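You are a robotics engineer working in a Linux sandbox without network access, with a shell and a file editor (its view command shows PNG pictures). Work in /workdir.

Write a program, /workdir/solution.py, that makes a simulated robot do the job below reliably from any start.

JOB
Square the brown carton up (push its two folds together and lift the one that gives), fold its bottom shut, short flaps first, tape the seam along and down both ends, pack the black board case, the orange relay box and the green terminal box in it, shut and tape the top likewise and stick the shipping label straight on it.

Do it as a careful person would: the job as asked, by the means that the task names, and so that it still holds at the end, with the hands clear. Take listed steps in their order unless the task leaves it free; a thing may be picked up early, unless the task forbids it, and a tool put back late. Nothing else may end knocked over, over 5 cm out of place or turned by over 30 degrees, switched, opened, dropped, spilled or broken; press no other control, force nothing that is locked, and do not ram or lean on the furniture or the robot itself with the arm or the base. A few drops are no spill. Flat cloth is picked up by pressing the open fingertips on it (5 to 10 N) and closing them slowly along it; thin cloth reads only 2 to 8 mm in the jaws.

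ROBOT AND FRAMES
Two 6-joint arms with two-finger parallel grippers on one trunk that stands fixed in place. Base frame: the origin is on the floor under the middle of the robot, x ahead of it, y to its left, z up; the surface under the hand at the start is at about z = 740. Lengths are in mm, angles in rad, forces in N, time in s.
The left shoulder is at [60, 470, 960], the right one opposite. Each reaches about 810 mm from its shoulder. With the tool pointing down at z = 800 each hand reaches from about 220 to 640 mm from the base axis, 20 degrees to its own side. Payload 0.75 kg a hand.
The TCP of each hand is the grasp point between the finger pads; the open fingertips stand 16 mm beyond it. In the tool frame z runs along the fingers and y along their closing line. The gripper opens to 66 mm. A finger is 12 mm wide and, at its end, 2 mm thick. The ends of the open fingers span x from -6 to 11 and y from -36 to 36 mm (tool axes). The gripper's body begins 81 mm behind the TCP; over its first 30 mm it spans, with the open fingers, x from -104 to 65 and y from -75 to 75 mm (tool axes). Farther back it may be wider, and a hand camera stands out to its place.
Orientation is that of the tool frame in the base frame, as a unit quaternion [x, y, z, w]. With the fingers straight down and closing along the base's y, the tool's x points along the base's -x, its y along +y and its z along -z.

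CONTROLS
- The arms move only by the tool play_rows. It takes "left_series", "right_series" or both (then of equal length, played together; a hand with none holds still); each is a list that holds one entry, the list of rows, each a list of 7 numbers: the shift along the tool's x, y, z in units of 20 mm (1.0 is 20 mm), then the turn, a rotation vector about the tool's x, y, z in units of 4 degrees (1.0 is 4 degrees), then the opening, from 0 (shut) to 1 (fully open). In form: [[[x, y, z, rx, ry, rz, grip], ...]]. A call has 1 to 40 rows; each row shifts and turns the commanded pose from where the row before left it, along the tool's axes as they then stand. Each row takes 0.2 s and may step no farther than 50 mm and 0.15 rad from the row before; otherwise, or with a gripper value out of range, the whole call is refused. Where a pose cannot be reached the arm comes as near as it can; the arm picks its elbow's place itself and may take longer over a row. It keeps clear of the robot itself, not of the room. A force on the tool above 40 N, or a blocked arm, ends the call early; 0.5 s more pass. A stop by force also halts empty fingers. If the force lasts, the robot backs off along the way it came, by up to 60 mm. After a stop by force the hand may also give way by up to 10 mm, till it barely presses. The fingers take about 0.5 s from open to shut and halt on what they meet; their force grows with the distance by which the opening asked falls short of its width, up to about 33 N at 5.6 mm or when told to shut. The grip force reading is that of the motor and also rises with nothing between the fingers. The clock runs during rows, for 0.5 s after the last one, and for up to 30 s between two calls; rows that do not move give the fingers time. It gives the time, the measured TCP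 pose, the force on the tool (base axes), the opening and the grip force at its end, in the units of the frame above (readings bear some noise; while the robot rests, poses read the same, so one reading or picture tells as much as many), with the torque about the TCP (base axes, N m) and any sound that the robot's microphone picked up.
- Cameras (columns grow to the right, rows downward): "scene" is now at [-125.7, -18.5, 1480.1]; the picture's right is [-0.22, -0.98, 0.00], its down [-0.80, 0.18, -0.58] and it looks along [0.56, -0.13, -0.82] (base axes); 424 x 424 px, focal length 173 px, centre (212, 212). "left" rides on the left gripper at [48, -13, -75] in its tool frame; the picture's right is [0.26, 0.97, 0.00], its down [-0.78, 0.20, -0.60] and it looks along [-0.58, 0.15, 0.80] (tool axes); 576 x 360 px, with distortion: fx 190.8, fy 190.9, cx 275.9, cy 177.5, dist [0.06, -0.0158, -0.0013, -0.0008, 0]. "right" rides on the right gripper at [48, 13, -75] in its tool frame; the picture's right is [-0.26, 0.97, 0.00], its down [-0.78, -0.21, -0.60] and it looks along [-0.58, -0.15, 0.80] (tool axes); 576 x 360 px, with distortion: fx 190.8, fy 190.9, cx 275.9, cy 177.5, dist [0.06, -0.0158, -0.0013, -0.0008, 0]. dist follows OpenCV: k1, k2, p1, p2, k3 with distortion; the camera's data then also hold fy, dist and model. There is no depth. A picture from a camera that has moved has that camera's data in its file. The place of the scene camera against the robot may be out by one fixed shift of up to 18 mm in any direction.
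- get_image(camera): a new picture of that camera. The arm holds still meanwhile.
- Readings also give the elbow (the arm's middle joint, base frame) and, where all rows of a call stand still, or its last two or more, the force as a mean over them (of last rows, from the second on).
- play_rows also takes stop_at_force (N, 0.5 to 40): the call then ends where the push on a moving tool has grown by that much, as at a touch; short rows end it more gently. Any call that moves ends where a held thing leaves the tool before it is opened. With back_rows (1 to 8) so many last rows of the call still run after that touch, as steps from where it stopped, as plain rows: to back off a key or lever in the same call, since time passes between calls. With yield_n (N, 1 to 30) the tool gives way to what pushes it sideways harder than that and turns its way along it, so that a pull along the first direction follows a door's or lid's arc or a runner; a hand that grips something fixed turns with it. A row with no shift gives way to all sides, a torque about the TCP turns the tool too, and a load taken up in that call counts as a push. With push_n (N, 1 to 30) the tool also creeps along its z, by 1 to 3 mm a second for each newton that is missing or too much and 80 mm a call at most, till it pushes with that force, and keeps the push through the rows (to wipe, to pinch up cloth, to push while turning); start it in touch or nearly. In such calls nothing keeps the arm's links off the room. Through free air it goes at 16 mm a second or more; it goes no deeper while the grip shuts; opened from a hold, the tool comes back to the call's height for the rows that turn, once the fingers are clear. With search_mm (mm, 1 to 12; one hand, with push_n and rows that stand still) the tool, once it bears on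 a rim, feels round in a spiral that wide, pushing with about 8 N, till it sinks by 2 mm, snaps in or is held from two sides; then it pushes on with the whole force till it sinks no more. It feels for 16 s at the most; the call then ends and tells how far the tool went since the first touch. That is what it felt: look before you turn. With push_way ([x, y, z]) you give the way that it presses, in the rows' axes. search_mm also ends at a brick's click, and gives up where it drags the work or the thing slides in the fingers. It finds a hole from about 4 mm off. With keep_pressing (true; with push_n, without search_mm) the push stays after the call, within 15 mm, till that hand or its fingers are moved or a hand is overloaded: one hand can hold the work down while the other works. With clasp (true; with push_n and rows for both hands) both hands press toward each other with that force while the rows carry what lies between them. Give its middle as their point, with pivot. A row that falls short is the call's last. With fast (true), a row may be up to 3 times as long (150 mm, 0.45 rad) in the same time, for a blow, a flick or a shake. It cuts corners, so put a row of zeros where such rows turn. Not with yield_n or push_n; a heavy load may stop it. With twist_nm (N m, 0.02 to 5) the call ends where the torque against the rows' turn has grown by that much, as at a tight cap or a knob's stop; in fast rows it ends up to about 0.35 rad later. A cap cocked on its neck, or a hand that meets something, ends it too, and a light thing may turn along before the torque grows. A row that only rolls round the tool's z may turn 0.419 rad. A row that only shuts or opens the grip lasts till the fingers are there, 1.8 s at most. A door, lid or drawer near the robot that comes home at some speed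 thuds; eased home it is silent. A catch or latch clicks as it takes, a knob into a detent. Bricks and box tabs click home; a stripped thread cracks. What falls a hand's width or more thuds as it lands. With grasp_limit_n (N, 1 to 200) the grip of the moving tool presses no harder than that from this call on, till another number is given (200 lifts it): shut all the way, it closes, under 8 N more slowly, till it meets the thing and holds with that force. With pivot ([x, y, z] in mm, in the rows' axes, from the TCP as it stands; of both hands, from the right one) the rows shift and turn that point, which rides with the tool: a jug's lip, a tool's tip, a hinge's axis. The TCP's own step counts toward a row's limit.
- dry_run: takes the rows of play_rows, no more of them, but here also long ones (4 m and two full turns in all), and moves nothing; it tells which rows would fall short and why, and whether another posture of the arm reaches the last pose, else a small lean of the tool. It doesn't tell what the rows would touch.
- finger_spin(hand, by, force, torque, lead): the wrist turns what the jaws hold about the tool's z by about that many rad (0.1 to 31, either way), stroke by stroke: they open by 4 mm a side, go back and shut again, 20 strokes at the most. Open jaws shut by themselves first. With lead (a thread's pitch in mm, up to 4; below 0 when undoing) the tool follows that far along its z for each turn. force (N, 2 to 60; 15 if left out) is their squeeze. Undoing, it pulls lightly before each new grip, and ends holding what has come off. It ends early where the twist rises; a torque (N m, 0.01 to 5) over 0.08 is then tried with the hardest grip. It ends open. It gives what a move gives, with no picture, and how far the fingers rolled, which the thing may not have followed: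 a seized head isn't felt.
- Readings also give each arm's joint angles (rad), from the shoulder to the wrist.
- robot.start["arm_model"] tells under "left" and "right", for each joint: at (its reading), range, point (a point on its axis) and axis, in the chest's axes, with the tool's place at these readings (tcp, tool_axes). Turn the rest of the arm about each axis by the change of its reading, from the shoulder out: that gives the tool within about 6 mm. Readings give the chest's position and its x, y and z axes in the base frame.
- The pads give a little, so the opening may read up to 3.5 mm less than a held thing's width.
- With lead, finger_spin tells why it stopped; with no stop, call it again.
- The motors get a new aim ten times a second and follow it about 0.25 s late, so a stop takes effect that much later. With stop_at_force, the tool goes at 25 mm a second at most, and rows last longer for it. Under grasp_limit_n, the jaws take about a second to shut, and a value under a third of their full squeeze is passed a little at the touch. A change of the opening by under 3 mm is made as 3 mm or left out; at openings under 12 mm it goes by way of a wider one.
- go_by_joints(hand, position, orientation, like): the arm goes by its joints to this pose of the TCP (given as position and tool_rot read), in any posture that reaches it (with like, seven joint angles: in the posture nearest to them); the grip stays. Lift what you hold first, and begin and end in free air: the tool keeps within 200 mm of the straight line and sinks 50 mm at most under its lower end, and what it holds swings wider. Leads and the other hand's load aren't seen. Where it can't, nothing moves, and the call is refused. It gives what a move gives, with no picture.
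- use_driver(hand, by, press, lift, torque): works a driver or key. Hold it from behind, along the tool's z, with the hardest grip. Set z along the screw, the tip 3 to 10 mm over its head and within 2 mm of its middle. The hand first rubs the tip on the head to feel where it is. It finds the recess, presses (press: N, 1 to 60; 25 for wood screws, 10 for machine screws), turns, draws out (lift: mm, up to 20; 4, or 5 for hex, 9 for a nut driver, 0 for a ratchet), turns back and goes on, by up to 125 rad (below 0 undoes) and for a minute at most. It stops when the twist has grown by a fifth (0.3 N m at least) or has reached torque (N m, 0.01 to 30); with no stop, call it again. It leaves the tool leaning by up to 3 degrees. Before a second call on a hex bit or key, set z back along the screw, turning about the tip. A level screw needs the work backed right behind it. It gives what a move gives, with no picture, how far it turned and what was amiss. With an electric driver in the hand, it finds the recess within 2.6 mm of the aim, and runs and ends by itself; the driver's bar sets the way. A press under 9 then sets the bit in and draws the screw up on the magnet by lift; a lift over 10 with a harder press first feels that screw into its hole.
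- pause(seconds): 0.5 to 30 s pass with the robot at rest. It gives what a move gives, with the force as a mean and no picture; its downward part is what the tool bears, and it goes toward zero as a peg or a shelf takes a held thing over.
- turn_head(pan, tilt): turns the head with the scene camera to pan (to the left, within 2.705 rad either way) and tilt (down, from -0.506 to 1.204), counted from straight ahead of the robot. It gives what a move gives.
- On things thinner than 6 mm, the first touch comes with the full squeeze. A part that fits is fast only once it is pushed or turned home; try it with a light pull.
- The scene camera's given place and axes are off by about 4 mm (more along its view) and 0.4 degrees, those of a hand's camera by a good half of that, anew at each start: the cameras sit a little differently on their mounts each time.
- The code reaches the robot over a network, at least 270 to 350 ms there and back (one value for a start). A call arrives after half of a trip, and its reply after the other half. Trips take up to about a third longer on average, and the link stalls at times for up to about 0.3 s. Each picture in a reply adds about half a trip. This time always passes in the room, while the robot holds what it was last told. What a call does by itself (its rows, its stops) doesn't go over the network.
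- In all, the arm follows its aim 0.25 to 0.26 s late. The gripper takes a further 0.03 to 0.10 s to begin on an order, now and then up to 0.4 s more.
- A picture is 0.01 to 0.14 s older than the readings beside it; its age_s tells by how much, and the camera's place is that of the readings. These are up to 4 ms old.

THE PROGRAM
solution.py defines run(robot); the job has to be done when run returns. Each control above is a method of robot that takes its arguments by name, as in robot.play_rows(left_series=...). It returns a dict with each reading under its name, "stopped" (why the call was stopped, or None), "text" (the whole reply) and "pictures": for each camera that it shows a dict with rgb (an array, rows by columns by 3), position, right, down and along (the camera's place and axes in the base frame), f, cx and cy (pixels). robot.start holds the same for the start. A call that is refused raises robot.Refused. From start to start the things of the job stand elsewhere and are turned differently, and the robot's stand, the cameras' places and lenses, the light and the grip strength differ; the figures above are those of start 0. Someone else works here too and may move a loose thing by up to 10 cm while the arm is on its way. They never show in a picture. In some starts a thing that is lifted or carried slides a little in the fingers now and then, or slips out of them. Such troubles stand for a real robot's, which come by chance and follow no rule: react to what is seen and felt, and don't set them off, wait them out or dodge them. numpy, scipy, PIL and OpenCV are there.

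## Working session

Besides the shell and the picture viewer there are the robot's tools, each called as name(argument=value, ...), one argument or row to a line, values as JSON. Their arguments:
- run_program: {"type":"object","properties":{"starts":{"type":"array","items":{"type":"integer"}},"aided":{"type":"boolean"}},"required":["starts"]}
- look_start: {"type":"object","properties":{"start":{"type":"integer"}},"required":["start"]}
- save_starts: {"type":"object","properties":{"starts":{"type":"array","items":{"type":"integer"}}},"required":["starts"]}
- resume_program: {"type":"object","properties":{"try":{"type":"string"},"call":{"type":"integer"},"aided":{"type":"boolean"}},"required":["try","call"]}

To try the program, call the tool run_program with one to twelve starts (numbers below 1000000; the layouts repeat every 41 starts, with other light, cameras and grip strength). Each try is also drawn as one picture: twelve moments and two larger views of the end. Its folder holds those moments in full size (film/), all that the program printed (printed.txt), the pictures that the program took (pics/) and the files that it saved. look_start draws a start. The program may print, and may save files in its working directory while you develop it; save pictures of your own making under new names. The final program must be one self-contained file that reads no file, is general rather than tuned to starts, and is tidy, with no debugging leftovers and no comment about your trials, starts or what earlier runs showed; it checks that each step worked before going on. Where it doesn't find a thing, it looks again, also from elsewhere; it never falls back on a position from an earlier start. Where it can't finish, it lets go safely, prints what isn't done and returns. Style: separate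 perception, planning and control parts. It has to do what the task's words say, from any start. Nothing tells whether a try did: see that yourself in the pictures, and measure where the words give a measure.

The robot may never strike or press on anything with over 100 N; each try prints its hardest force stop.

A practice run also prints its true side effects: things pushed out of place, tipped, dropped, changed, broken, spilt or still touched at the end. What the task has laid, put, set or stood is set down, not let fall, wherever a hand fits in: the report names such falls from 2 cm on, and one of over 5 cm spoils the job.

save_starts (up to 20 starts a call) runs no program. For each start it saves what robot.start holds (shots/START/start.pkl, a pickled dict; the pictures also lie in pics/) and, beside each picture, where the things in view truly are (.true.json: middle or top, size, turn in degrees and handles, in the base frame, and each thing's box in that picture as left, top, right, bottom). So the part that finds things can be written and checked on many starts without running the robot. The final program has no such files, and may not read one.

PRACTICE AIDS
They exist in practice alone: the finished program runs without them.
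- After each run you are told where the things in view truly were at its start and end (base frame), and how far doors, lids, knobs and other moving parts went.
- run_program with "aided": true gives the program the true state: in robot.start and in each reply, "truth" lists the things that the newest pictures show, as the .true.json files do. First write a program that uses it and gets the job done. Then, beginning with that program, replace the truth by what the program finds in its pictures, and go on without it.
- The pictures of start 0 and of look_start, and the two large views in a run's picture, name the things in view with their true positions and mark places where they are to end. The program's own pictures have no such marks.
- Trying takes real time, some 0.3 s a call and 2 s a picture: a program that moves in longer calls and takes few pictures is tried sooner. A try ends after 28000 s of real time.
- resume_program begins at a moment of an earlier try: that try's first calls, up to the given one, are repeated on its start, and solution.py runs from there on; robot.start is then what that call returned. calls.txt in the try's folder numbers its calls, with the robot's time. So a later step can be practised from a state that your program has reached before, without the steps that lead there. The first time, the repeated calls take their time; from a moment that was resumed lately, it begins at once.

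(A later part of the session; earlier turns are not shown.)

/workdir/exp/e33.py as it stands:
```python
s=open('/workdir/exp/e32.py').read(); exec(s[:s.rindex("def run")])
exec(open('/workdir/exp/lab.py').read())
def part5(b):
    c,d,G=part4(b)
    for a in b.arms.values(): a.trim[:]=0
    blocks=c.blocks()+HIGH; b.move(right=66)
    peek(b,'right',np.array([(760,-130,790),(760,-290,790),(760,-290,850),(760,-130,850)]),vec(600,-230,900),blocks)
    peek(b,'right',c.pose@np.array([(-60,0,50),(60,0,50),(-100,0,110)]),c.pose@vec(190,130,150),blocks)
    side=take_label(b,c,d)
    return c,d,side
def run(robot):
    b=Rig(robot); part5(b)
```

```bash
cd /workdir && cat src/dev.py src/replay.py && cat v/lib.py v/show.py lg
```

```text
import json, pickle, os, time, glob
np.set_printoptions(precision=1,suppress=True,linewidth=200)
LOG=open('log.txt','w'); RECF=open('recs.pkl','wb')
def log(*a): print(*a,file=LOG,flush=True)
I_=lambda v:'('+' '.join('%.0f'%x for x in v)+')'
_Rig=Rig
class Rig(_Rig):
    quiet=False
    def __init__(s,robot):
        s.T={}; s.said={}; s.last=robot.start; s.seen=set(); s.note(robot.start); s.tag=''; _Rig.__init__(s,robot)
    @property
    def n(s): return s.robot.n
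    def note(s,r):
        for t in r.get('truth') or []: s.T[t['name']]=t
        s.seen={t['name'] for t in r.get('truth') or []}
    def state(s):
        o=''
        for n in sorted(s.seen):
            t=s.T[n]
            if 'now' in t and n not in('brown carton back wall','brown carton right wall') and abs(t['now']-s.said.get(n,0))>(.7 if 'wall' in n else 1.5): s.said[n]=t['now']; o+=' '+''.join(w[0] for w in n.split()[2:-1]).upper()+('w=%.1f' if 'wall' in n else '=%.0f')%t['now']
        for n in ('brown carton','blue tape gun'):
            if n in s.seen:
                t=s.T[n]; d=' |%s %s y%d t%s'%(n.split()[-1],I_(t['centre']),t['yaw'],t.get('tilt'))
                v=np.r_[t['centre'],t['yaw'],t.get('tilt',0)]
                if np.abs(v-s.said.get(n,0)).max()>1.5 and not (n=='blue tape gun' and 20<s.right.gap<24): o+=d; s.said[n]=v
        return o
    def call(s,name,**kw):
        r=_Rig.call(s,name,**kw); s.note(r)
        if name=='get_image':
            c=kw['camera']; rec=dict(n=s.n,cam=c,tag=s.tag,pic=r['pictures'][c],truth=r.get('truth'),last={k:v for k,v in s.last.items() if k not in ('pictures','truth','text')})
            if c!='scene': a=s.arms[c]; rec['cal']=(a.zero,a.mount.p,a.mount.R)
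            rec['q']={h:a.q for h,a in s.arms.items()}
            pickle.dump(rec,RECF); RECF.flush(); s.tag=''
            if not s.quiet: log('#%d pic'%s.n,c,rec['tag'])
            return r
        s.last=r
        extra=[l for l in r['text'].split('\n') if not l.startswith(('time_s','left_','right_','chest','head','left joints','right joints','stops so far','stopped in'))]
        o='#%d'%s.n
        for h,a in s.arms.items():
            if h+'_series' in kw or kw.get('hand')==h:
                m=a.pose; o+=' %s%s e%s%.0f F%s'%(h[0].upper(),I_(m.p),I_(m.p-a.target.p),m.gap(a.target)[1],I_(a.force))+(' g%.1f'%a.gap if 0.3<a.gap<65 else '')
        if not s.quiet or extra or r['stopped']: log(o,s.state(),*[e[:200] for e in extra],(r['stopped'] or '')[:70])
        return r
    strict=True
    def play(s,*a,**k):
        ok=_Rig.play(s,*a,**k)
        if not ok and s.strict and 'stop_at_force' not in k and s.n>s.robot.call: raise Trouble('stopped')
        return ok
    def pic(s,*cams,tag=''):
        for c in cams: s.tag=tag; v=s.look(c)
        return v
    def travel(s,h,pose,blocks=(),skin=None,margin=25,rest=0):
        a=s.arms[h]; q=pose if isinstance(pose,np.ndarray) else posture(h,pose); o=s.arms['left' if h=='right' else 'right']
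        if joint_room(q)<0: raise Trouble('unreachable %s %s'%(h,q))
        globals()['OLD_ROUTE']=lambda:s.n<152
        way=find_route(h,a.goal,q,hand_points(a.opening) if skin is None else skin,[BENCH_BLOCK,PLATE_BLOCK,*arm_blocks(o.hand,o.goal),*blocks],margin)
        return s.swing(**{h:way},rest=rest) if s.n<152 else s.cross(h,way)
def look_pose(h,eye,target,down): return Pose(eye,axes(np.asarray(target,float)-eye,y=down))@CAMERA[h].inv()
def tip(p,z,x=None,y=None,at=(2,0,16)):
    R=axes(z,x=x,y=y); return Pose(p-R@vec(*at),R)
def carton_true(b):
    """frame inside the front wall (x to right fold, y to top flaps, z inward) and opening angle"""
    T=b.T; c=vec(*T['brown carton']['centre']); A=[];Bv=[]
    for n,v in (('front bottom flap',-X),('front top flap',X),('back bottom flap',X),('back top flap',-X),('left wall',-Y),('back wall',-Y)):
        n='brown carton '+n
        if n in b.seen: A.append(v); Bv.append(T[n]['axis'])
    R=Rotation.align_vectors(Bv,A)[0].as_matrix()
    return Pose(c+1.6*R[:,2],R),T['brown carton left wall']['now']
def box_true(b):
    F,th=carton_true(b); return Pose(F@vec(75*np.cos(np.radians(th)),0,75*np.sin(np.radians(th))),F.R),th
def gun_true(b,guess):
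    from scipy.optimize import least_squares
    t=b.T['blue tape gun']; c=vec(*t['centre']); h=vec(*t['handles'][0])-c
    def f(w):
        R=from_rotvec(w)@guess
        return np.r_[R@vec(-93.7,-16.4,0)-h,(np.degrees(np.arccos(np.clip(R[2,2],-1,1)))-t['tilt'])*1.5,w*.3]
    return Pose(c,from_rotvec(least_squares(f,np.zeros(3)).x)@guess)
PARK=vec(-.1,-.55,1.5,0,1.5,0)
HIGH=[block((200,-1500,600),(1100,600,820)),block((620,-500,700),(900,100,1010))]
def calibrate(b,cache=True):
    key='/workdir/cal/%s.pkl'%'_'.join('%.0f'%x for x in b.robot.start['left_position']+b.robot.start['right_position'])
    if cache and os.path.exists(key):
        p=pickle.load(open(key,'rb'))
        for h,o in (('left',3),('right',15)): b.arms[h].calibrate(p[o:o+6],small_pose(p[o+6:o+12]))
        return p
    b.quiet=True
    b.swing(left=[PARK],right=[PARK]); flat=find_flat_carton(b.look('scene')); views=[]
    for h in HANDS:
        for q in calibration_postures(h,b.arms[h].goal,Pose((*flat[:2],743.2),rot(Z,flat[2])),HIGH+[PLATE_BLOCK]):
            b.travel(h,q,HIGH,margin=45,rest=1); views.append(b.look(h))
        b.travel(h,PARK,HIGH,margin=45)
    t=time.time(); p,doubt,agree,parts=calibrate_arms(views,flat)
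    log('flat',flat,p[:3],b.T.get('brown carton'),agree,time.time()-t)
    for h,o in (('left',3),('right',15)): log(h,np.degrees(p[o:o+6]).round(2).tolist(),p[o+6:o+12].round(2).tolist(),'sd',np.degrees(doubt[o:o+6]).round(2).tolist(),doubt[o+6:o+9]); b.arms[h].calibrate(*parts[h])
    try: pickle.dump(p,open(key,'wb'))
    except OSError as e: log(e)
    b.quiet=False
    return p
def felt(a):
    """force the arm exerts, from the joints' give"""
    J=np.array([joint_torques(a.hand,a.goal,[(5,a.target@(12*Z),e)]) for e in np.eye(3)]).T
    A=GIVE[:,None]*J; w=1/np.array([.1,.2,.2,.3,.3,1])
    return a.push+np.linalg.lstsq(A*w[:,None],(a.goal-a.q)*w,rcond=None)[0]
def carton_blocks(F,th=90): return Carton(F@Pose((75*np.cos(np.radians(th)),0,75*np.sin(np.radians(th))),rot(X,90)),th).blocks()
def true_carton(b,d,flipped=False,show=True):
    B,th=box_true(b); g=lambda e,ss:[b.T.get('brown carton %s %s flap'%(s,e),{}).get('now',0) for s in ss]
    K=B.shifted(d)@Pose(R=rot(X,90))
    if flipped: ss=('back','right','front','left'); c=Carton(K@Pose(R=rot(X,180)),180-th,g('top',ss),g('bottom',ss))
    else: ss=('front','right','back','left'); c=Carton(K,th,g('bottom',ss),g('top',ss))
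    if show: log('carton',c.pose.p,np.degrees(rotvec(c.pose.R)),'%.1f'%c.angle,c.upper,c.lower)
    return c
def level(c,z):
    return c.at(Pose((*c.pose.p[:2],z),axes(Z,x=c.pose.R[:,0])))
def peek(b,h,points,eye,blocks,tag=''):
    a=b.arms[h]; o=b.arms['left' if h=='right' else 'right']
    q=viewpoint(h,a.goal,np.atleast_2d(points),eye,[BENCH_BLOCK,PLATE_BLOCK,*arm_blocks(o.hand,o.goal),*blocks],a.opening)
    if q is None: return log('no viewpoint')
    try: b.travel(h,q,blocks,rest=1)
    except Trouble as e: return log(e)
    return b.pic(h,tag=tag)
def dry(b): return globals().get('DRY') and b.robot.n>=b.robot.call
import pickle, glob, os, json
class Replay:
    """dev only: records replies; replays the first calls of an earlier try"""
    def __init__(s,robot,run=None,call=0):
        s.robot=robot; s.n=0; s.call=call; s.old=[]; s.out=open('calls.pkl','wb') if robot is not None else open(os.devnull,'wb')
        s.Refused=robot.Refused if robot is not None else RuntimeError
        if run:
            f=open(glob.glob('/workdir/runs/%s*/calls.pkl'%run)[0],'rb')
            try:
                while len(s.old)<=call: s.old.append(pickle.load(f))
            except EOFError: pass
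            s.start=s.old[0][2]
        else: s.start=robot.start
        pickle.dump(('start',{},s.start),s.out); s.out.flush(); s.warned=False
    def __getattr__(s,name):
        def f(**kw):
            if s.n<s.call:
                if s.n+1>=len(s.old): raise SystemExit('end of record')
                n0,k0,r=s.old[s.n+1]
                if n0!=name: raise SystemExit('replay: call %d is %s, was %s'%(s.n+1,name,n0))
                if not s.warned and name=='play_rows':
                    for k in kw:
                        if k.endswith('series') and (k not in k0 or np.shape(kw[k])!=np.shape(k0[k]) or np.abs(np.array(kw[k])-k0[k]).max()>.02): print('replay differs from call',s.n+1); s.warned=True; break
                kw=k0
            elif s.robot is None: raise SystemExit('end of record')
            else: r=getattr(s.robot,name)(**kw)
            s.n+=1; pickle.dump((name,kw,r),s.out); s.out.flush()
            return r
        return f
import sys; sys.path.insert(0,'/workdir/v')
from cam import load,save
from truth import truth
import pickle,glob,time,types
for _f in open('/workdir/src/ORDER').read().split(): exec(compile(open('/workdir/src/%s.py'%_f).read(),_f,'exec'))
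np.set_printoptions(precision=1,suppress=True,linewidth=200)
def start(s): return pickle.load(open(f'/workdir/shots/{s}/start.pkl','rb'))
def view_of(r,parts=None):
    """parts: camera -> (zero, mount)"""
    L=r['last']; qr={h:np.delete(np.array(L[h+'_joint angles'],float),2) for h in HANDS}
    parts=parts or {c:(np.zeros(6),Pose()) for c in ('left','right','scene')}
    hid=[]
    for h in HANDS:
        q=qr[h]+parts[h][0]; hid+=finger_blocks(tool_pose(h,q),L[h+'_finger_gap']) if h==r['cam'] else arm_blocks(h,q,L[h+'_finger_gap'])
    arm=None if r['cam']=='scene' else types.SimpleNamespace(hand=r['cam'],q_read=qr[r['cam']],zero=parts[r['cam']][0])
    v=View(r['pic'],parts[r['cam']][1],arm,hid); v.raw=r['pic']['rgb']; v.tools={h:tool_pose(h,qr[h]+parts[h][0]) for h in HANDS}
    return v
def old_recs(run='057'):
    rec={}; T={}
    for r in load(run):
        for t in r['truth'] or []: T[t['name']]=t
        r['T']=dict(T); rec[r['n']]=r
    return rec
def overlay(v,painted,k=1.5,reach=4,crop=None,spacing=6.):
    k=k*(3 if v.camera=='scene' else 1); im=cv2.resize(np.asarray(v.raw),None,fx=k,fy=k,interpolation=cv2.INTER_CUBIC); px=lambda u:tuple(int(round(x)) for x in (u+.5)*k-.5)
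    pts=[]
    for paint in painted:
        o=Outline(painted,paint,v.pose.p,v.hidden,spacing)
        if not len(o.points): continue
        pts.append(o.points)
        for u in v.project(o.points[(o.points-v.pose.p)@v.pose.R[:,2]>10]): cv2.circle(im,px(u),1,(255,0,0),-1)
        if len(PAINTS[paint])>1:
            uv,_,f,_=find_edges(v,v.pose,o,reach)
            for u in uv[f]: cv2.circle(im,px(u),1,(0,255,0),-1)
    if v.camera=='scene':
        k0=k/3; W,H=int(576*k0),int(360*k0); c=px(v.project(np.vstack(pts).mean(0))) if pts else (W,H); x=int(np.clip(c[0]-W//2,0,im.shape[1]-W)); y=int(np.clip(c[1]-H//2,0,im.shape[0]-H)); im=im[y:y+H,x:x+W]
    return np.ascontiguousarray(im)
def tile(ims,cols,name='/workdir/v/a.png'):
    H=min(i.shape[0] for i in ims); W=min(i.shape[1] for i in ims); ims=[i[:H,:W] for i in ims]
    while len(ims)%cols: ims.append(0*ims[0])
    save(np.vstack([np.hstack(ims[i:i+cols]) for i in range(0,len(ims),cols)]),name)
__all__=[k for k in list(globals()) if not k.startswith('__')]
def parts_of(s):
    flat,P=pickle.load(open('/workdir/v/parts%d.pkl'%s,'rb')); return flat,{c:(z,Pose(p,R)) for c,(z,p,R) in P.items()}
__all__=[k for k in list(globals()) if not k.startswith('__')]
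import sys,pickle,glob,numpy as np,cv2
# show.py run cols scale [indices]
sys.path.insert(0,'/workdir/v')
from cam import load
run=sys.argv[1]; rec=load(run); cols=int(sys.argv[2]); sc=float(sys.argv[3])
idx=range(len(rec))
if len(sys.argv)>4:
    idx=[]
    for a in sys.argv[4:]:
        if ':' in a: x,y=a.split(':'); idx+=list(range(len(rec)))[slice(int(x) if x else None,int(y) if y else None)]
        elif a.lstrip('-').isdigit(): idx.append(int(a)%len(rec))
        else: idx+=[i for i,r in enumerate(rec) if a in r['tag'] or a==r['cam']]
W,H=int(576*sc),int(360*sc); ims=[]
for i in idx:
    r=rec[i]; p=r['pic']; im=p['rgb']
    if isinstance(im,bytes): im=cv2.imdecode(np.frombuffer(im,np.uint8),1)
    if r['cam']=='scene':
        d=np.array([400,-150,850.])-p['position']; z=d@p['along']; u=p['cx']+p['f']*(d@p['right'])/z; v=p['cy']+p['f']*(d@p['down'])/z
        k=W/(p['f']*1000/z); M=np.array([[k,0,W/2-k*u],[0,k,H/2-k*v]]); im=cv2.warpAffine(im,M,(W,H),flags=cv2.INTER_CUBIC)
    else:
        im=cv2.resize(im[::-1,::-1] if p['down'][2]>-.3 else im,(W,H),interpolation=cv2.INTER_CUBIC if sc>1 else cv2.INTER_AREA)
    im=np.ascontiguousarray(im); cv2.putText(im,f"{i} #{r['n']} {r['cam'][0]} {r['tag']}",(4,14),0,.5,(255,255,0),1,cv2.LINE_AA); ims.append(im)
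while len(ims)%cols: ims.append(np.zeros((H,W,3),np.uint8))
cv2.imwrite('v/a.png',np.vstack([np.hstack(ims[i:i+cols]) for i in range(0,len(ims),cols)])[:,:,::-1]); print(run,len(rec))
#!/bin/bash
# lg [from-call] [run]
cd /workdir; date +%T; if [ -n "$2" ]; then d=$(ls -d runs/$2* | tail -1); else d=$(ls -d runs/* | sort -t/ -k2 -n | tail -1); fi; echo $d
awk -v n=${1:-0} '/^#[0-9]+/{split($1,a,"#"); if(a[2]+0>=n) on=1} on||n==0' $d/log.txt | sed 's/ Rw=[0-9.]*//; s/  */ /g' | cut -c1-170; tail -5 $d/printed.txt
```

```bash
cd /workdir && wc exp/{sq,gun,turn,pack,lab,e34,e33,e30}.py && cat exp/sq.py exp/e34.py
```

```text
  134   456  8485 exp/sq.py
   81   229  5607 exp/gun.py
   26   113  1903 exp/turn.py
   54   206  4820 exp/pack.py
   33   138  2859 exp/lab.py
    3     8   143 exp/e34.py
   12    23   540 exp/e33.py
   21    42   885 exp/e30.py
  364  1215 25242 total
def square(b,C,shift=40,pics=False,top=143,hold=0):
    """C: frame on the table under the front wall's middle"""
    v=C.R[:,1]; S=C.R[:,0]
    def L(s,z,til=25): return tip(C@vec(s,0,z),rot(v,-til)@-Z,x=-v)
    def fork(s,z,t=30,g=66):
        R=axes(rot(v,t)@-Z,x=-v); side=1 if R[2,1]<0 else -1
        return Pose(C@vec(s,0,z)-R@vec(2,side*g/2,16),R)
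    def P(*c):
        if pics: b.pic(*c)
    b.travel('left',L(-125,70),HIGH[1:]); b.travel('right',fork(280,80),HIGH[1:])
    b.move(left=(L(-122,14),0),right=(fork(272,20),66),pace=12)
    b.move(left=L(-120,3),right=fork(270,9),pace=4); b.settle('left','right')
    b.move(left=L(-112,3),right=fork(260,9),pace=4)
    b.move(left=18*S,right=-18*S)
    def at(th,f,down=0):
        a=np.radians(th); sh=np.interp(th,[15,75],[0,shift]); k=vec(110+150*np.cos(a),3.2+150*np.sin(a)); d=C.R@unit(vec(k[0]+110,0,k[1]))
        back=np.interp(th,[85,110,145],[0,90,160])
        return (L(-112+sh-back-np.interp(th,[30,85],[0,3]),np.interp(th,[20,60,90,120],[3,5,5,30]),np.interp(th,[40,80],[25,38])),f*S*np.interp(th,[75,90],[1,0])),(fork(k[0]+sh,k[1]),-f*d-down*Z)
    for grp in (((8,18,0),),((15,16,0),),((25,12,0),),((35,8,0),(45,6,0),(60,5,0)),((75,5,0),(85,5,3),(95,4,5),(105,4,3),(115,4,2)),[(t,4,1) for t in np.linspace(120,top,4)]):
        w=[at(*g) for g in grp]; b.move(left=[x[0] for x in w],right=[x[1] for x in w],pace=10)
    for k in range(hold): b.call('pause',seconds=5)
    P('scene')
    b.move(right=[at(t,f)[1] for t,f in zip(np.linspace(top-8,top-56,5),(3,2,1,0,0))],pace=8)
    b.move(left=L(-220,90,38),right=fork(150+shift,190),pace=15)
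    P('scene')
def clasp(G,t,gap=0,push=0,op=40):
    """G: x along the clasp, y closing axis, z the side the hands lean to; origin between the contacts"""
    o={}
    for h in HANDS:
        n=-SENSE[h]*G.R[:,0]; R=axes(n*np.cos(np.radians(t))-G.R[:,2]*np.sin(np.radians(t)),x=-G.R[:,2])
        lead=vec(2-6*np.tanh(t/8),0,16)
        o[h]=(Pose(G.p-n*(113.2+gap)-R@lead,R),op,push*n)
    return o
def ways(l): return {h:[x[h] for x in l] for h in HANDS}
def standup(b,B,spot):
    G=B@Pose((0,0,35))
    c=clasp(G,25,35)
    b.move(**{h:(c[h][0].shifted(30*Z),40) for h in HANDS}); b.move(**c); b.settle(*HANDS)
    b.move(**clasp(G,25),pace=6); b.move(**clasp(G,25,0,6))
    end=Pose((*spot[:2],740+124),rot(Z,spot[2])@rot(X,-90))
    def at(u,t,up):
        P=B.toward(end,u); a=np.radians(90*u); P.p[2]=740+up+124*np.sin(a)+78.2*np.cos(a); return clasp(P@Pose((0,0,35)),t,0,6)
    b.move(**at(0,25,12),pace=6)
    for us in ((.1,.2,.3,.4,.5),(.6,.7,.8,.9,1)): b.move(**ways([at(u,25-45*u,12) for u in us]),pace=12); b.pic('scene')
    b.move(**at(1,-20,0),pace=4)
    G=end@Pose((0,0,35)); b.move(**clasp(G,-20)); b.move(**clasp(G,-20,30),pace=8)
    return end
def truebox(b,d):
    B,th=box_true(b); log('box',B.p+d,np.degrees(rotvec(B.R@rot(Z,90))),th); return B.shifted(d)
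def standup2(b,B,spot,th,let=True):
    """B box frame lying; right hand pinches the back bottom flap"""
    a=np.radians(-52); z=vec(np.sin(a),np.cos(a),0); grip=Pose(vec(25+75*np.cos(np.radians(th)),-124+17,75*np.sin(np.radians(th))+1.6)-16*z,axes(z,x=-Y))
    P=B@grip
    end=Pose((*spot[:2],740+124),rot(Z,spot[2])@rot(X,-90))
    def at(u,up):
        Q=B.toward(end,u); a=np.radians(90*u); Q.p[2]=740+up+124*np.sin(a)+78.2*np.cos(a)
        sag=(48*np.cos(a)+75*np.sin(a))/75*(6 if spot[0]==375 else 1)*min(1,up/12)
        return Q@grip.turned(rot(X,-sag),vec(0,-48,76.6))
    pre=P.shifted(-20*B.R[:,1]).backed(20)
    room,path=follow('right',[pre,P]+[at(u,20) for u in np.linspace(0,1,5)]); log(room,path[0])
    b.move(left=b.left.target.shifted(vec(0,80,60)),right=30)
    b.travel('right',path[0],carton_blocks(B@Pose((0,0,-75)),th)+HIGH,margin=30); b.settle('right'); b.pic('right')
    b.move(right=P,pace=8); b.settle('right'); b.move(right=0,rest=3)
    b.move(right=at(0,20),pace=6)
    for us in ((.1,.2,.3,.4,.5),(.6,.7,.8,.9,1)): b.move(right=[at(u,20) for u in us],pace=12); b.pic('scene')
    b.move(right=[at(1,12),at(1,0)],pace=4)
    if not let: return end
    b.move(right=30,rest=2); b.move(right=b.right.target.shifted(50*Z),pace=10)
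    return end
def touch(c,side,fold,r,s,R,M=1.):
    """shut fingertips on the outside of a flap"""
    F=c.flap(side,fold); n=F.R[:,2]; k=R.T@n
    corner=vec(2+6*np.tanh(4*k[0]),2*np.tanh(4*k[1]),16)
    m=M*(0.52 if side%2==0 else 0.35)*np.clip(fold/12,0,1)
    return Pose(F@vec(s,r,-1.6)-R@corner,R),n*m/r*1000
def pinch(c,side,s,lean,depth=17):
    F=c.flap(side,c.upper[side]); z=F.R@vec(-np.sin(np.radians(lean)),-np.cos(np.radians(lean)),0)
    return Pose(F@vec(s,76-depth,0)-16*z,axes(z,x=-Z))
def short_flap(b,c,h,side,s,down=5):
    o='left' if h=='right' else 'right'; n=c.wall(side).R[:,2]; c=Carton(c.pose,90,c.upper)
    R=lambda t:axes(n*np.sin(np.radians(t))-Z*np.cos(np.radians(t)),x=-n)
    P=lambda f,r,t,M=1:touch(c,side,f,r,s,R(t),M)
    b.move(**{h:0}); b.travel(h,P(-22,62,45)[0],c.blocks()+HIGH); b.settle(h)
    for grp in (((0,62,45),(12,62,45),(30,62,45)),((45,60,45),(60,56,44)),((75,52,43),(90,48,42)),((100,46,42),(112,45,42)),((95,48,42,.2),(80,52,42,0),(55,62,42,0))):
        w=[P(*g) for g in grp]; b.move(**{h:w,o:[-f*vec(1,1,0)-down*Z for _,f in w]},pace=8)
    b.move(**{h:b.arms[h].target.backed(60)})
def long_flaps(b,c,sides,steps):
    def P(h,f,r,t,M=1):
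        side=sides[h]; n=c.wall(side).R[:,2]; u=c.pose.R[:,0]; u=u*np.sign(u@(c.pose.p-SHOULDER[h]))
        z=n*np.tan(np.radians(t))+u*np.tan(np.radians(35))-Z
        return touch(c,side,f,r,0,axes(z,y=np.cross(z,-u)),M)
    for h in HANDS: b.move(**{h:0}); b.travel(h,P(h,-20,62,30)[0],c.blocks()+HIGH); b.settle(h)
    for grp in steps: b.move(**{h:[P(h,*g) for g in grp] for h in HANDS},pace=8)
def shut_flaps(b,c,d,z=864,flipped=False,front=0):
    tc=lambda:level(true_carton(b,d,flipped),z)
    c=Carton(c.pose,90,c.upper)
    def R(side,t): n=c.wall(side).R[:,2]; return axes(n*np.sin(np.radians(t))-Z*np.cos(np.radians(t)),x=-n)
    H=lambda w:[-f*vec(1,1,0)-4*Z for _,f in w]
    def L(f,r,M=.8):
        P,F=touch(c,LEFT,f,r,76.6,R(LEFT,48),M); return P,F
    b.move(left=50); b.travel('left',L(-22,62)[0],c.blocks()+HIGH); b.settle('left')
    for grp in (((0,62,1),(12,62,1),(30,62,1)),((45,60),(60,58)),((80,52,.7),(97,48,.6))):
        w=[L(*g) for g in grp]; b.move(left=w,right=H(w),pace=8)
    b.move(left=0,right=np.zeros(3),rest=2); b.pic('left')
    b.move(right=30,rest=1); b.move(right=b.right.target.backed(50)); tc()
    P=lambda f,r,M=.8:touch(c,RIGHT,f,r,np.interp(f,[20,70],[-15,10]),R(RIGHT,45),M)
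    b.move(right=0); b.travel('right',P(-22,62)[0],c.blocks()+HIGH); b.settle('right')
    for grp in (((0,62,1),(12,62,1),(30,62,1)),((45,60),(60,58)),((80,52,.7),(97,50,.6))):
        w=[P(*g) for g in grp]; b.move(right=w,left=[f-3*Z for f in H(w)],pace=8)
    b.pic('scene')
    G=c.flap(BACK,0).inv()@b.left.target
    roll=lambda f:(c.flap(BACK,f)@G,-7*Z)
    b.move(left=[roll(f) for f in (10,20,30,38)],turn=3)
    b.move(right=(b.right.target.backed(90),np.zeros(3)),pace=12)
    c=Carton(tc().pose,90,(front,90,38,90)); u=-c.pose.R[:,0]; n=c.wall(FRONT).R[:,2]
    def Fr(f,r,t,M=.8):
        z=n*np.tan(np.radians(t))+u*np.tan(np.radians(40))-Z
        return touch(c,FRONT,f,r,-35,axes(z,y=np.cross(z,-u)),M)
    b.travel('right',Fr(-20,62,25)[0].shifted((n*1.3+.2*Z)*front),c.blocks()+HIGH); b.settle('right')
    if front: b.move(right=Fr(-20,60,25),pace=8)
    for grp in (((0,62,25,1),(12,62,25,1),(30,62,25,1)),((45,60,22),(60,58,18)),((75,55,12),(90,52,8))):
        w=[Fr(*g) for g in grp]; b.move(right=w,left=[f-3*Z for f in H(w)],pace=8)
    b.move(right=-15*Z,left=(roll(28)[0],np.zeros(3))); b.pic('scene')
    b.move(left=30,rest=1); b.move(left=b.left.target.backed(80),pace=12)
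    c=Carton(tc().pose,90,(90,90,20,90))
    def Bk(f,M=.8):
        r=np.interp(f,[20,45,70,90],[60,55,48,42.6]); F=c.flap(BACK,f); Rr=R(LEFT,45)
        P=Pose(F@vec(-55,r,-1.6)-34*c.pose.R[:,1]-Rr@vec(8,0,16),Rr)
        return P,F.R[:,2]*M*.52/r*1000*np.clip((f-15)/25,0,1)
    b.move(left=66); b.travel('left',Bk(5)[0].shifted(40*Z),c.blocks()+HIGH,margin=15); b.move(left=Bk(5),pace=10); b.settle('left')
    for grp in ((20,35,50),(65,80,90)):
        w=[Bk(f) for f in grp]; b.move(left=w,right=[-f*vec(1,1,0)*.5-15*Z for _,f in w],pace=8)
    b.move(left=-22*Z,right=-5*Z); b.move(right=(b.right.target.backed(90),np.zeros(3)),pace=12)
    b.pic('scene','right'); return tc()
s=open('/workdir/exp/e33.py').read(); exec(s[:s.rindex("def run")])
def run(robot):
    b=Rig(robot); c,d,side=part5(b); lay_label(b,c,d,side)
```

```bash
cd /workdir && cat exp/gun.py exp/turn.py
```

```text
DEEP=62
ROLLER=vec(141,-50,0); GRIP=Pose((-55,-17,-9),axes(-Z,x=X)); GW=5.5*Z
def gun_at(p,u,P):
    a=np.radians(P); x=-(np.cos(a)*u+np.sin(a)*Z); y=-(np.sin(a)*u-np.cos(a)*Z); R=np.column_stack([x,y,np.cross(x,y)])
    return Pose(p-R@ROLLER,R)
HELD=GRIP
def inhand(b,d,H=GRIP,c=None):
    if dry(b): return H
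    t=b.T['blue tape gun']; G0=b.right.pose@HELD.inv(); h=G0.R.T@(vec(*t['handles'][0])-t['centre']); h0=vec(-93.7,-16.4,0)
    w=np.cross(unit(h0),unit(h)); G=Pose(t['centre']+d,G0.R@from_rotvec(w)); h=G.inv()@b.right.pose
    log('   grip',h.p,np.degrees(w)[1:],*(('roller',(c.pose.inv()@(G@ROLLER))-48*Z) if c else ()))
    return h
def tilted(G,a,up=0):
    return (G.turned(rot(G.R@X,a),G@vec(141,-62,-29))@GRIP).shifted(up*Z)
def take_gun(b,G,d,blocks):
    P=G@GRIP; P=P.turned(rot(G.R@X,6),P.p)
    q=solve_arm('right',P.backed(70),vec(0,0,0,-3,-.7,0)); log(np.degrees(q),np.degrees(solve_arm('right',P,q)))
    b.move(right=44); b.travel('right',q,blocks); log(np.degrees(b.right.q)); b.settle('right'); b.pic('right')
    b.move(right=P.backed(8),pace=10); b.settle('right'); b.move(right=P,pace=5); b.move(right=0,rest=3); inhand(b,d)
    b.move(right=[(tilted(G,a),3*Z) for a in (15,30,45,60)],turn=4); inhand(b,d); log(np.degrees(b.right.goal))
    P=tilted(G,60,20); b.move(right=(P.turned(rot(Z,-10),P.p),GW),pace=10); inhand(b,d); b.pic('right')
def gun_blocks(G): return [(G@p,h) for p,h in (block((-157,-29,-16),(-30,-5,16)),block((-40,-48,-29),(90,66,29)),block((90,-63,-29),(154,20,29)))]
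def gun_skin(H): return np.vstack([hand_points(22)]+[H.inv()@(p@(h*_grid((-1,1,3),(-1,1,3),(-1,1,2)))) for p,h in gun_blocks(Pose())])
def put_gun(b,G,d,H,blocks):
    P=tilted(G,60,20); q=solve_arm('right',P.shifted(60*Z),vec(0,0,0,-2.5,-1.5,-1)); b.travel('right',q,blocks,gun_skin(H),margin=25); b.move(right=(P,GW)); b.settle('right'); inhand(b,d)
    b.move(right=(tilted(G,60),3*Z),pace=5); b.move(right=[tilted(G,a) for a in (45,30,15)]+[(tilted(G,5.5),0*Z)],turn=4); inhand(b,d)
    b.move(right=44,rest=2); b.move(right=b.right.target.backed(70),pace=12)
def tape_ways(c,H):
    u=-c.pose.R[:,0]; T=c.pose@(49.6*Z)
    W=lambda s,z,P,N=0,D=0,a=0:(gun_at(T+s*u+z*Z,u,P)@H,GW+rot(np.cross(Z,u),a)@(D*u-N*Z))
    def arc(end,a,P,N,off):
        s,k=np.sin(np.radians(a)),np.cos(np.radians(a)); return W(end*113.2+(13-off)*s,13*k,P,N,1.5,a)
    w={}
    w['near']=[W(-200,-20,85),W(-150,-64,88)]
    w['touch']=[W(-128,-60,92),W(-104,-60,92,6,0,-90)]
    w['up']=[W(-104,-48,92,6,2,-90),W(-104,-4,94,6,2,-90)]
    w['corner']=[W(-104,6,98,5,2,-70),W(-102,12,104,5,2,-35),W(-98,13,106,7,3)]
    w['half']=[W(-80,13,106,9,4),W(20,13,106,9,4)]
    w['rest']=[W(96,13,106,9,4),W(106,12,98,8,4)]
    w['over']=[W(111,8,78,7,3,25),W(113,2,55,6,3,55),W(114,-8,34,6,3,85)]
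    w['down']=[W(114,-25,30,6,3,90),W(114,-52,30,6,3,90)]
    w['cut']=[W(135,-60,38),W(190,-66,70),W(240,-50,88)]
    return w
def steady(c,x=-90,y=60,tilt=50,side=40,roll=0):
    lean=c.pose.R@rot(Z,-side)@-X; z=-(np.sin(np.radians(tilt))*lean+np.cos(np.radians(tilt))*Z)
    R=axes(z,x=-Z)@rot(Z,roll); k=R.T@-Z
    return Pose(c.pose@vec(x,y,49.6)-R@vec(2+6*np.tanh(4*k[0]),2*np.tanh(4*k[1]),16),R)
def roller_at(c,H,s,z,P,F=(0,0),lead=0):
    """F: push along u and up"""
    u=-c.pose.R[:,0]; T=c.pose@(49.6*Z); p=gun_at(T+s*u+z*Z,u,P)@H
    return p.turned(rot(np.cross(Z,u),-lead),p.p),GW+F[0]*u+F[1]*Z
def tape_first(b,c,d,H,N=8):
    W=lambda *a:roller_at(c,H,*a); u=-c.pose.R[:,0]
    def go(*w,pace=6,hold=0):
        b.move(right=list(w),left=[-22*Z-hold*(x[1]@u)*u for x in w],pace=pace,turn=3); inhand(b,d,H,c)
    go(W(-127,-8,142),W(-124,-10,142,(N,-.3*N),2),hold=1); go(W(-124,-16,142,(N,-.43*N),2),W(-124,-35,142,(N,-.43*N),2),hold=1); go(W(-124,-DEEP,142,(N,-.43*N),2),hold=1)
    go(W(-136,7-DEEP,142),W(-136,5,125),W(-128,24,110),W(-104,22,98)); H=inhand(b,d,H,c)
    go(W(-104,13,98,(0,-3),-1),W(-104,10,98,(0,-11),-2)); go(W(-90,10,104,(3,-11))); go(W(5,10,104,(3,-11)))
    return H
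def tape_rest(b,c,d,H,N=8):
    W=lambda *a:roller_at(c,H,*a); u=-c.pose.R[:,0]
    def go(*w,pace=6,hold=0):
        b.move(right=list(w),left=[-18*Z-hold*(x[1]@u)*u for x in w],pace=pace,turn=3); inhand(b,d,H,c)
    go(W(100,10,104,(3,-11)),hold=1); go(W(102,20,100),W(125,20,70),W(136,5,40),W(136,-10,28)); b.settle('right'); H=inhand(b,d,H,c); b.pic('left')
    go(W(127,-10,28),W(124,-12,28,(-N,-.3*N),-2),hold=1); go(W(124,-18,28,(-N,-.43*N),-2),W(124,-35,28,(-N,-.43*N),-2),hold=1); go(W(124,-DEEP,28,(-N,-.43*N),-2),hold=1); b.pic('left')
    go(W(135,4-DEEP,40)); go(W(190,2-DEEP,70),W(240,12-DEEP,88),pace=8); b.pic('left')
    return H
def tape(b,c,d,z,flipped=False):
    H=inhand(b,d,GRIP,c); W=lambda *a:roller_at(c,H,*a)
    b.move(right=[gun_at(vec(540,-600,840),rot(Z,140)@X,25)@H,W(-220,10,100),W(-150,-8,142)]); H=inhand(b,d,H,c); b.move(right=W(-140,-8,142)); b.settle('right'); b.pic('scene')
    H=tape_first(b,c,d,H); b.pic('left','scene')
    if not dry(b) and b.right.pose.gap(b.right.target)[0]>18: raise Trouble('caught')
    b.move(left=(b.left.target.backed(15),0*Z),pace=8); b.move(left=b.left.target.backed(60))
    c=level(true_carton(b,d,flipped),z)
    S=steady(c,-95,62,58,42,0); room,path=follow('left',[S.shifted(30*Z),S])
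    b.move(left=0); b.travel('left',path[0],c.blocks()+gun_blocks(b.right.target@H.inv())+HIGH,margin=20); b.settle('left')
    b.move(left=S,pace=6); b.move(left=-18*Z)
    H=tape_rest(b,c,d,H)
    b.move(right=[W(200,50,80),W(100,70,85)])
    b.move(left=(b.left.target.backed(15),0*Z),pace=8); b.move(left=b.left.target.backed(60))
    return H
def turn_ways(c,end,N=10,op=66,lean=14):
    """c bottom-up; end: upright pose (x to the right wall)"""
    G0=c.pose@Pose(R=rot(X,180))
    def at(u,up,push=N,gap=0):
        a=np.radians(180*u); P=G0.toward(end@Pose(R=rot(X,180)),u)@Pose(R=rot(X,180*u))
        P.p[2]=740+up+(124 if u<.5 else 49.6)*abs(np.cos(a))+78.2*np.sin(a)
        return {h:clasp(P@Pose(12*Z,rot(X,20*(h=='left'))),lean*(2*u-1),gap,push,op)[h] for h in HANDS}
    return at
def turn_over(b,c,end):
    at=turn_ways(c,end)
    b.move(**at(0,0,0,15)); b.move(**at(0,0,0),pace=6); b.move(**at(0,0)); b.move(**at(0,15),pace=6); b.pic('scene')
    for us in np.linspace(0,1,21)[1:].reshape(4,5): b.move(**ways([at(u,15) for u in us]),pace=10,turn=3)
    b.move(**at(1,1),pace=4); b.move(**at(1,1,0)); b.move(**at(1,25,0,30),pace=8); b.pic('scene')
def splay(b,c,sides={'left':FRONT,'right':BACK},s=-62,top=60):
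    def P(h,f,M=1,off=0):
        side=sides[h]; F=c.flap(side,f); n=c.wall(side).R[:,2]; u=-c.pose.R[:,0]*SENSE[h]
        z=-n*np.tan(np.radians(20))+u*np.tan(np.radians(50 if h=='left' else 25))-Z; R=axes(z,x=-c.pose.R[:,1]); k=R.T@-F.R[:,2]
        at=F@vec(s*(F.R[:,0]@c.pose.R[:,0]),60,1.6+off)
        return Pose(at-R@vec(2+6*np.tanh(4*k[0]),2*np.tanh(4*k[1]),16),R),-F.R[:,2]*M*.52/60*1000*np.clip(-f/12,0,1)
    for h in HANDS:
        room,path=follow(h,[P(h,0,0,14)[0].shifted(40*Z),P(h,0)[0],P(h,-top)[0]]); log(h,room,np.degrees(path[0]),np.degrees(path[-1]))
        b.move(**{h:0}); b.travel(h,path[0],c.blocks()+HIGH,margin=20)
    b.move(**{h:P(h,0,0,14) for h in HANDS},pace=10); b.settle(*HANDS); b.pic('scene')
    for fs in ((0,-12,-24),(-36,-48),(-top,)): b.move(**{h:[P(h,f) for f in fs] for h in HANDS},pace=6)
    b.pic('scene'); b.move(**{h:[P(h,f,M) for f,M in ((-50,.4),(-35,0),(-15,0))] for h in HANDS},pace=6)
    b.move(**{h:b.arms[h].target.shifted(50*Z) for h in HANDS}); b.pic('scene')
```

```bash
cd /workdir && cat exp/pack.py exp/lab.py; for e in e33 e32 e31 e30; do echo "--- $e"; cat exp/$e.py; done
```

```text
BOXES={'black board case':(120,54,26),'orange relay box':(82,50,34),'green terminal box':(72,46,30)}
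def true_box(b,n,d): t=b.T[n]; return Pose(vec(*t['centre'][:2],t['foot_top_z'][0])+d,rot(Z,t['yaw']))
def box_block(B,size): return B@Pose(size[2]/2*Z),vec(*size)/2
def others(b,d,skip=None):
    t=b.T['label feeder']
    return [box_block(true_box(b,n,d),s) for n,s in BOXES.items() if n!=skip]+[box_block(true_box(b,'label feeder',d),t['size']),block((620,-500,700),(900,100,1010))]+gun_blocks(Pose(b.T['blue tape gun']['centre'],rot(Z,b.T['blue tape gun']['yaw'])).shifted(d))
def grasp(end,tilt,camera,offset,up=12):
    dd=end*X; return tip(-dd*offset+up*Z,-Z*np.cos(np.radians(tilt))-dd*np.sin(np.radians(tilt)),x=camera*dd)
def hold_back(b,c,blocks,s=-30,lean=25):
    P=pinch(c,BACK,s*(c.flap(BACK,0).R[:,0]@c.pose.R[:,0]),lean*(c.flap(BACK,0).R[:,0]@c.pose.R[:,0]))
    room,path=follow('right',[P.shifted(45*Z),P]); log('hold',room,np.degrees(path[0]))
    b.move(right=30); b.travel('right',path[0],blocks,margin=20); b.settle('right'); b.move(right=P,pace=8); b.move(right=0,rest=3)
    return c.pose.inv()@P
def splay1(b,c,blocks,s=-45,top=60):
    n=c.wall(FRONT).R[:,2]; u=c.pose.R[:,0]; R=axes(-n*np.tan(np.radians(5))+u*np.tan(np.radians(46))-Z,x=-n)
    def P(f,M=1,off=0):
        F=c.flap(FRONT,f); k=R.T@-F.R[:,2]; at=F@vec(s*(F.R[:,0]@u),62,1.6+off)
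        return Pose(at-R@vec(2+6*np.tanh(4*k[0]),2*np.tanh(4*k[1]),16),R),-F.R[:,2]*M*.52/62*1000*np.clip(-f/12,0,1)
    room,path=follow('left',[P(0,0,18)[0].shifted(40*Z),P(0)[0],P(-top)[0]]); log('splay',room,np.degrees(path[0]),np.degrees(path[-1]))
    b.move(left=0); b.travel('left',path[0],blocks,margin=20); b.settle('left'); b.move(left=P(0,0,18),pace=10)
    for fs in ((0,-12,-24),(-36,-48),(-top,)): w=[P(f) for f in fs]; b.move(left=w,right=[-f*vec(1,1,0)-6*Z for _,f in w],pace=6)
    b.pic('scene'); w=[P(f,M) for f,M in ((-50,.4),(-35,0),(-15,0))]; b.move(left=w,right=[-f*vec(1,1,0) for _,f in w],pace=6)
    b.move(left=b.left.target.shifted(50*Z))
def pick(b,h,P,w,blocks):
    room,path=follow(h,[P.shifted(60*Z),P]); b.move(**{h:66}); b.travel(h,path[0],blocks,margin=20); b.settle(h); b.pic(h)
    b.move(**{h:P.shifted(28*Z)},pace=10); b.settle(h); b.move(**{h:P},pace=6); b.move(**{h:0},rest=2); b.move(**{h:(P.shifted(45*Z),1.5*Z)},pace=10)
def held_skin(g,size): p,h=box_block(g.inv(),size); return np.vstack([hand_points(size[1]),p@(h*_grid((-1,1,5),(-1,1,3),(-1,1,2)))])
SHARED=Pose((335,-35,740),rot(Z,155))
def hand_over(b,n,d,c):
    size=BOXES[n]; B=true_box(b,n,d); blocks=c.blocks()+others(b,d,n); best=(-9,)
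    for end,tilt,cam,off in itertools.product((1,-1),(15,25,35,45),(1,-1),(0,-12)):
        g=grasp(end,tilt,cam,off,9); S=SHARED@Pose(R=rot(Z,90-90*end)); r1,p1=follow('left',[(B@g).shifted(60*Z),B@g]); r2,p2=follow('left',[(S@g).shifted(60*Z),S@g])
        if min(r1,r2)<.1: continue
        cl=min(clearance('left',p[-1],hand_points(66,False),blocks+[BENCH_BLOCK]) for p in (p1,p2))
        score=min(min(r1,r2,.4)*100,cl*2,np.degrees(min(p1[-1][2],p2[-1][2]))-45)-tilt*.2+off*.2-10*(p1[0][4]<0)-10*(p2[0][4]<0)
        if score>best[0]: best=(score,g,S,p2[0],(end,tilt,cam,off))
    _,g,S,q,what=best; log(n,best[0],what)
    pick(b,'left',B@g,size[1],blocks+[box_block(B,size)])
    b.travel('left',q,blocks,held_skin(g,size),margin=15); b.move(left=(S@g).shifted(12*Z),pace=10); b.settle('left'); b.move(left=S@g,pace=4); b.move(left=(66,0*Z),rest=2); b.move(left=(S@g).shifted(60*Z))
    b.travel('left',PARK,blocks); b.pic('scene'); log(b.T[n])
    return S
def pack(b,n,d,c,x,lean,S=None):
    size=BOXES[n]; B=S if dry(b) else true_box(b,n,d); blocks=c.blocks()+others(b,d,n); off=size[0]/2-16
    end=1 if B.R[0,0]>0 else -1; g=grasp(end,22,1,off)
    pick(b,'right',B@g,size[1],blocks+[box_block(B,size)])
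    floor=c.pose@Pose((0,0,-43.2))
    def at(x,lean,up):
        Q=Pose((0,-47+off,0),rot(Z,90*end)); T=(Q@g)@vec(2,0,16); Q=Q.turned(rot(Y,-lean),T); low=min((Q@(vec(*size)*vec(a,k,0)/2))[2] for a in (1,-1) for k in (1,-1))
        return floor@Q.shifted(vec(x,0,up-low))@g
    way=[at(0,0,190),at(0,0,45),at(x*.5,lean*.8,25),at(x,lean,10),at(x,lean,2)]
    room,path=follow('right',way,posture('right',way[0])); log('pack',room,np.degrees(path[0]),np.degrees(path[-1]),[round(clearance('right',q,hand_points(size[1]),c.blocks())) for q in path])
    b.travel('right',path[0],blocks,held_skin(g,size),margin=20); b.move(right=1.5*Z); b.settle('right'); b.pic('right')
    b.move(right=way[1],pace=10); b.pic('right'); b.move(right=way[2:4],pace=6,turn=3); b.move(right=way[4],pace=4); b.move(right=(min(66,size[1]+12),0*Z),rest=3)
    b.move(right=way[4].backed(28),pace=6); b.move(right=[way[1],way[0]],pace=12); b.pic('right'); log(b.T[n],c.pose.inv()@(vec(*b.T[n]['centre'])+d))
def label_grip(pitch,side,depth=14):
    """label frame: x along it, away from the held end"""
    z=vec(np.cos(np.radians(pitch)),0,-np.sin(np.radians(pitch)))
    return tip(vec(-57+depth,0,0),z,x=side*Y)
def true_label(b,d): t=b.T['shipping label']; return Pose(vec(*t['centre'])+d,rot(Z,t['yaw']+90))
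def take_label(b,c,d):
    L=true_label(b,d); blocks=c.blocks()+others(b,d)[3:]; T=c.pose@Pose(49.6*Z); best=None
    for side in (1,-1):
        g=label_grip(15,side); way=[(L@g).backed(50),L@g,(L@g).shifted(40*Z),(T@g).shifted(60*Z),T@label_grip(25,side)]
        room,path=follow('left',way); log(side,room,*[np.degrees(q).round() for q in (path[0],path[-1]) if q is not None])
        if best is None or room>best[0]: best=(room,side,path)
    _,side,path=best; g=label_grip(15,side)
    b.move(left=24); b.travel('left',path[0],blocks,margin=20); b.settle('left'); b.pic('left')
    b.move(left=(L@g).backed(20),pace=8); b.settle('left'); b.pic('left'); b.move(left=L@g,pace=6); b.move(left=0,rest=3); b.pic('left'); log(b.T['shipping label'])
    b.move(left=(L@g).shifted(-40*L.R[:,0]+10*Z),pace=5); b.pic('left'); log(b.T['shipping label'])
    b.move(left=(L@g).shifted(-100*L.R[:,0]+50*Z),pace=8); b.pic('left','scene'); log(b.T['shipping label'])
    b.move(left=[(L@g).shifted(-100*L.R[:,0]+100*Z),(T@g).shifted(60*Z)],pace=12,turn=3); b.settle('left'); b.pic('left','right','scene'); log(b.T['shipping label'])
    return side
def lay_label(b,c,d,side):
    T=c.pose@Pose((0,30,49.6)); u=T.R[:,0]; n=T.R[:,1]
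    def show(): t=b.T['shipping label']; log('   label',T.inv()@(vec(*t['centre'])+d),wrap(t['yaw']+90-np.degrees(np.arctan2(u[1],u[0]))),t['tilt'],t['foot_top_z'])
    L=lambda s,z,p:(T@label_grip(p,side)).shifted(s*u+z*Z)
    def W(s,z,op,N=0): return tip(T@vec(s,0,z),-Z*np.cos(np.radians(35))-u*np.sin(np.radians(35)),x=u),op,-N*Z
    room,path=follow('right',[W(95,50,50)[0],W(50,0,50)[0],W(-55,0,50)[0]],posture('right',W(95,50,50)[0])); log(room,np.degrees(path[0]),np.degrees(path[-1]))
    b.move(right=50); b.travel('right',path[0],c.blocks()+HIGH,margin=15); b.settle('right')
    b.move(left=L(14,66,15),pace=8); b.settle('left'); b.pic('right'); show()
    for w in ((13,48,15),(7,30,18),(2,15,21),(0,3,23)): b.move(left=L(*w),pace=5); b.pic('right'); show()
    b.move(right=[W(40,20,50),W(40,0,50),W(40,0,50,6)],pace=6); show(); b.move(right=W(0,0,50,6),pace=6); b.pic('right'); show()
    b.move(left=(L(0,9,23),12),rest=2); b.pic('right'); show(); b.move(left=L(-35,11,23),pace=4); b.pic('right','left'); show(); b.move(left=L(-80,60,23)); show()
    b.move(right=W(-53,0,50,6),pace=6); b.pic('right'); show()
    for op in (66,36,10):
        b.move(right=[W(-53,12,op),W(0,12,op),W(0,0,op,6),W(53,0,op,6),W(-53,0,op,6)],pace=8); show()
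    b.move(right=[W(-53,12,10),W(80,70,66)]); b.pic('right','scene'); show()
--- e33
s=open('/workdir/exp/e32.py').read(); exec(s[:s.rindex("def run")])
exec(open('/workdir/exp/lab.py').read())
def part5(b):
    c,d,G=part4(b)
    for a in b.arms.values(): a.trim[:]=0
    blocks=c.blocks()+HIGH; b.move(right=66)
    peek(b,'right',np.array([(760,-130,790),(760,-290,790),(760,-290,850),(760,-130,850)]),vec(600,-230,900),blocks)
    peek(b,'right',c.pose@np.array([(-60,0,50),(60,0,50),(-100,0,110)]),c.pose@vec(190,130,150),blocks)
    side=take_label(b,c,d)
    return c,d,side
def run(robot):
    b=Rig(robot); part5(b)
--- e32
s=open('/workdir/exp/e31.py').read(); exec(s[:s.index("def run")])
WORK2=Pose((388,-155,789.6),rot(Z,-65))
def part4(b):
    c,d,G=part3(b)
    for a in b.arms.values(): a.trim[:]=0
    globals()['DEEP']=50
    g=hold_back(b,c,c.blocks()+others(b,d),20,45); b.move(right=WORK2@g,pace=8,turn=2); b.pic('scene')
    if dry(b): globals()["true_carton"]=lambda *a,**k:Carton(WORK2,90,(-32,0,0,0),(90,)*4)
    c=level(true_carton(b,d,True),789.6)
    c=shut_flaps(b,c,d,789.6,True,-32)
    t=b.T['blue tape gun']; G=Pose(t['centre'],rot(Z,t['yaw'])).shifted(d); globals()['HELD']=GRIP
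    if dry(b): globals()["true_carton"]=lambda *a,**k:Carton(WORK2,90,(90,)*4,(90,)*4)
    c=Carton(c.pose,90,(90,)*4,(90,)*4)
    take_gun(b,G,d,c.blocks()+HIGH)
    H=tape(b,c,d,789.6,True)
    b.pic('scene'); c=level(true_carton(b,d,True),789.6); blocks=c.blocks()+HIGH
    put_gun(b,G,d,H,blocks)
    b.move(left=66); peek(b,'left',c.pose@np.array([(-113,0,50),(-113,0,-50)]),c.pose@vec(-230,0,90),blocks)
    peek(b,'right',c.pose@np.array([(113,0,50),(113,0,-50)]),c.pose@vec(240,0,90),blocks)
    return c,d,G
def run(robot):
    b=Rig(robot); part4(b)
--- e31
s=open('/workdir/exp/e30.py').read(); exec(s[:s.index("    splay(b,c)")]+"    return c,d,G\n")
exec(open('/workdir/exp/pack.py').read())
WORK=Pose((380,-155,789.6),rot(Z,-65)); PACK2=Pose((385,-255,789.6),rot(Z,-110))
def part3(b):
    c,d,G=part2(b)
    for a in b.arms.values(): a.trim[:]=0
    def tc(P,up=(0,0,0,0)): return Carton(P,90,up,(90,)*4) if dry(b) else level(true_carton(b,d,True),789.6)
    b.move(left=b.left.target.shifted(vec(-30,60,60)))
    g=hold_back(b,c,c.blocks()+others(b,d)); b.move(right=WORK@g,pace=8); b.pic('scene'); c=tc(WORK)
    splay1(b,c,c.blocks()+others(b,d)); b.travel('left',PARK,c.blocks()+others(b,d))
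    b.move(right=PACK2@g,pace=8,turn=2); b.move(right=30,rest=2); b.move(right=b.right.target.shifted(50*Z)); b.pic('scene'); c=tc(PACK2,(-32,0,0,0))
    for n,x,lean in zip(BOXES,(-66,66,0),(-22,22,0)):
        S=hand_over(b,n,d,c); pack(b,n,d,c,x,lean,S); c=tc(PACK2,(-32,0,0,0))
    return c,d,G
def run(robot):
    b=Rig(robot); part3(b)
--- e30
exec(open('/workdir/exp/p1.py').read())
exec(open('/workdir/exp/turn.py').read())
PACK=Pose((385,-205,789.6),rot(Z,-65))
def part2(b):
    c,d,G=part1(b)
    c=level(true_carton(b,d),864)
    at=turn_ways(c,Pose((385,-150,790),rot(Z,-65)),8,56,32)
    if not b.robot.n>b.robot.call-9: pass
    for h in HANDS:
        P=clasp(c.pose@Pose(R=rot(X,180))@Pose(10*Z,rot(X,20*(h=='left'))),-32,30,0,56)[h][0]
        room,path=follow(h,[P]+[at(u,15)[h][0] for u in np.linspace(0,1,13)])
        b.move(**{h:56}); b.travel(h,path[0],c.blocks()+HIGH,margin=20)
    b.settle(*HANDS); b.pic('left','right')
    turn_over(b,c,PACK)
    if dry(b) and b.robot.call<160: globals()["true_carton"]=lambda *a,**k:Carton(PACK,90,(0,)*4,(90,)*4)
    c=level(true_carton(b,d,True),789.6)
    splay(b,c)
    c=level(true_carton(b,d,True),789.6)
    return c,d,G
def run(robot):
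    b=Rig(robot); part2(b)
```

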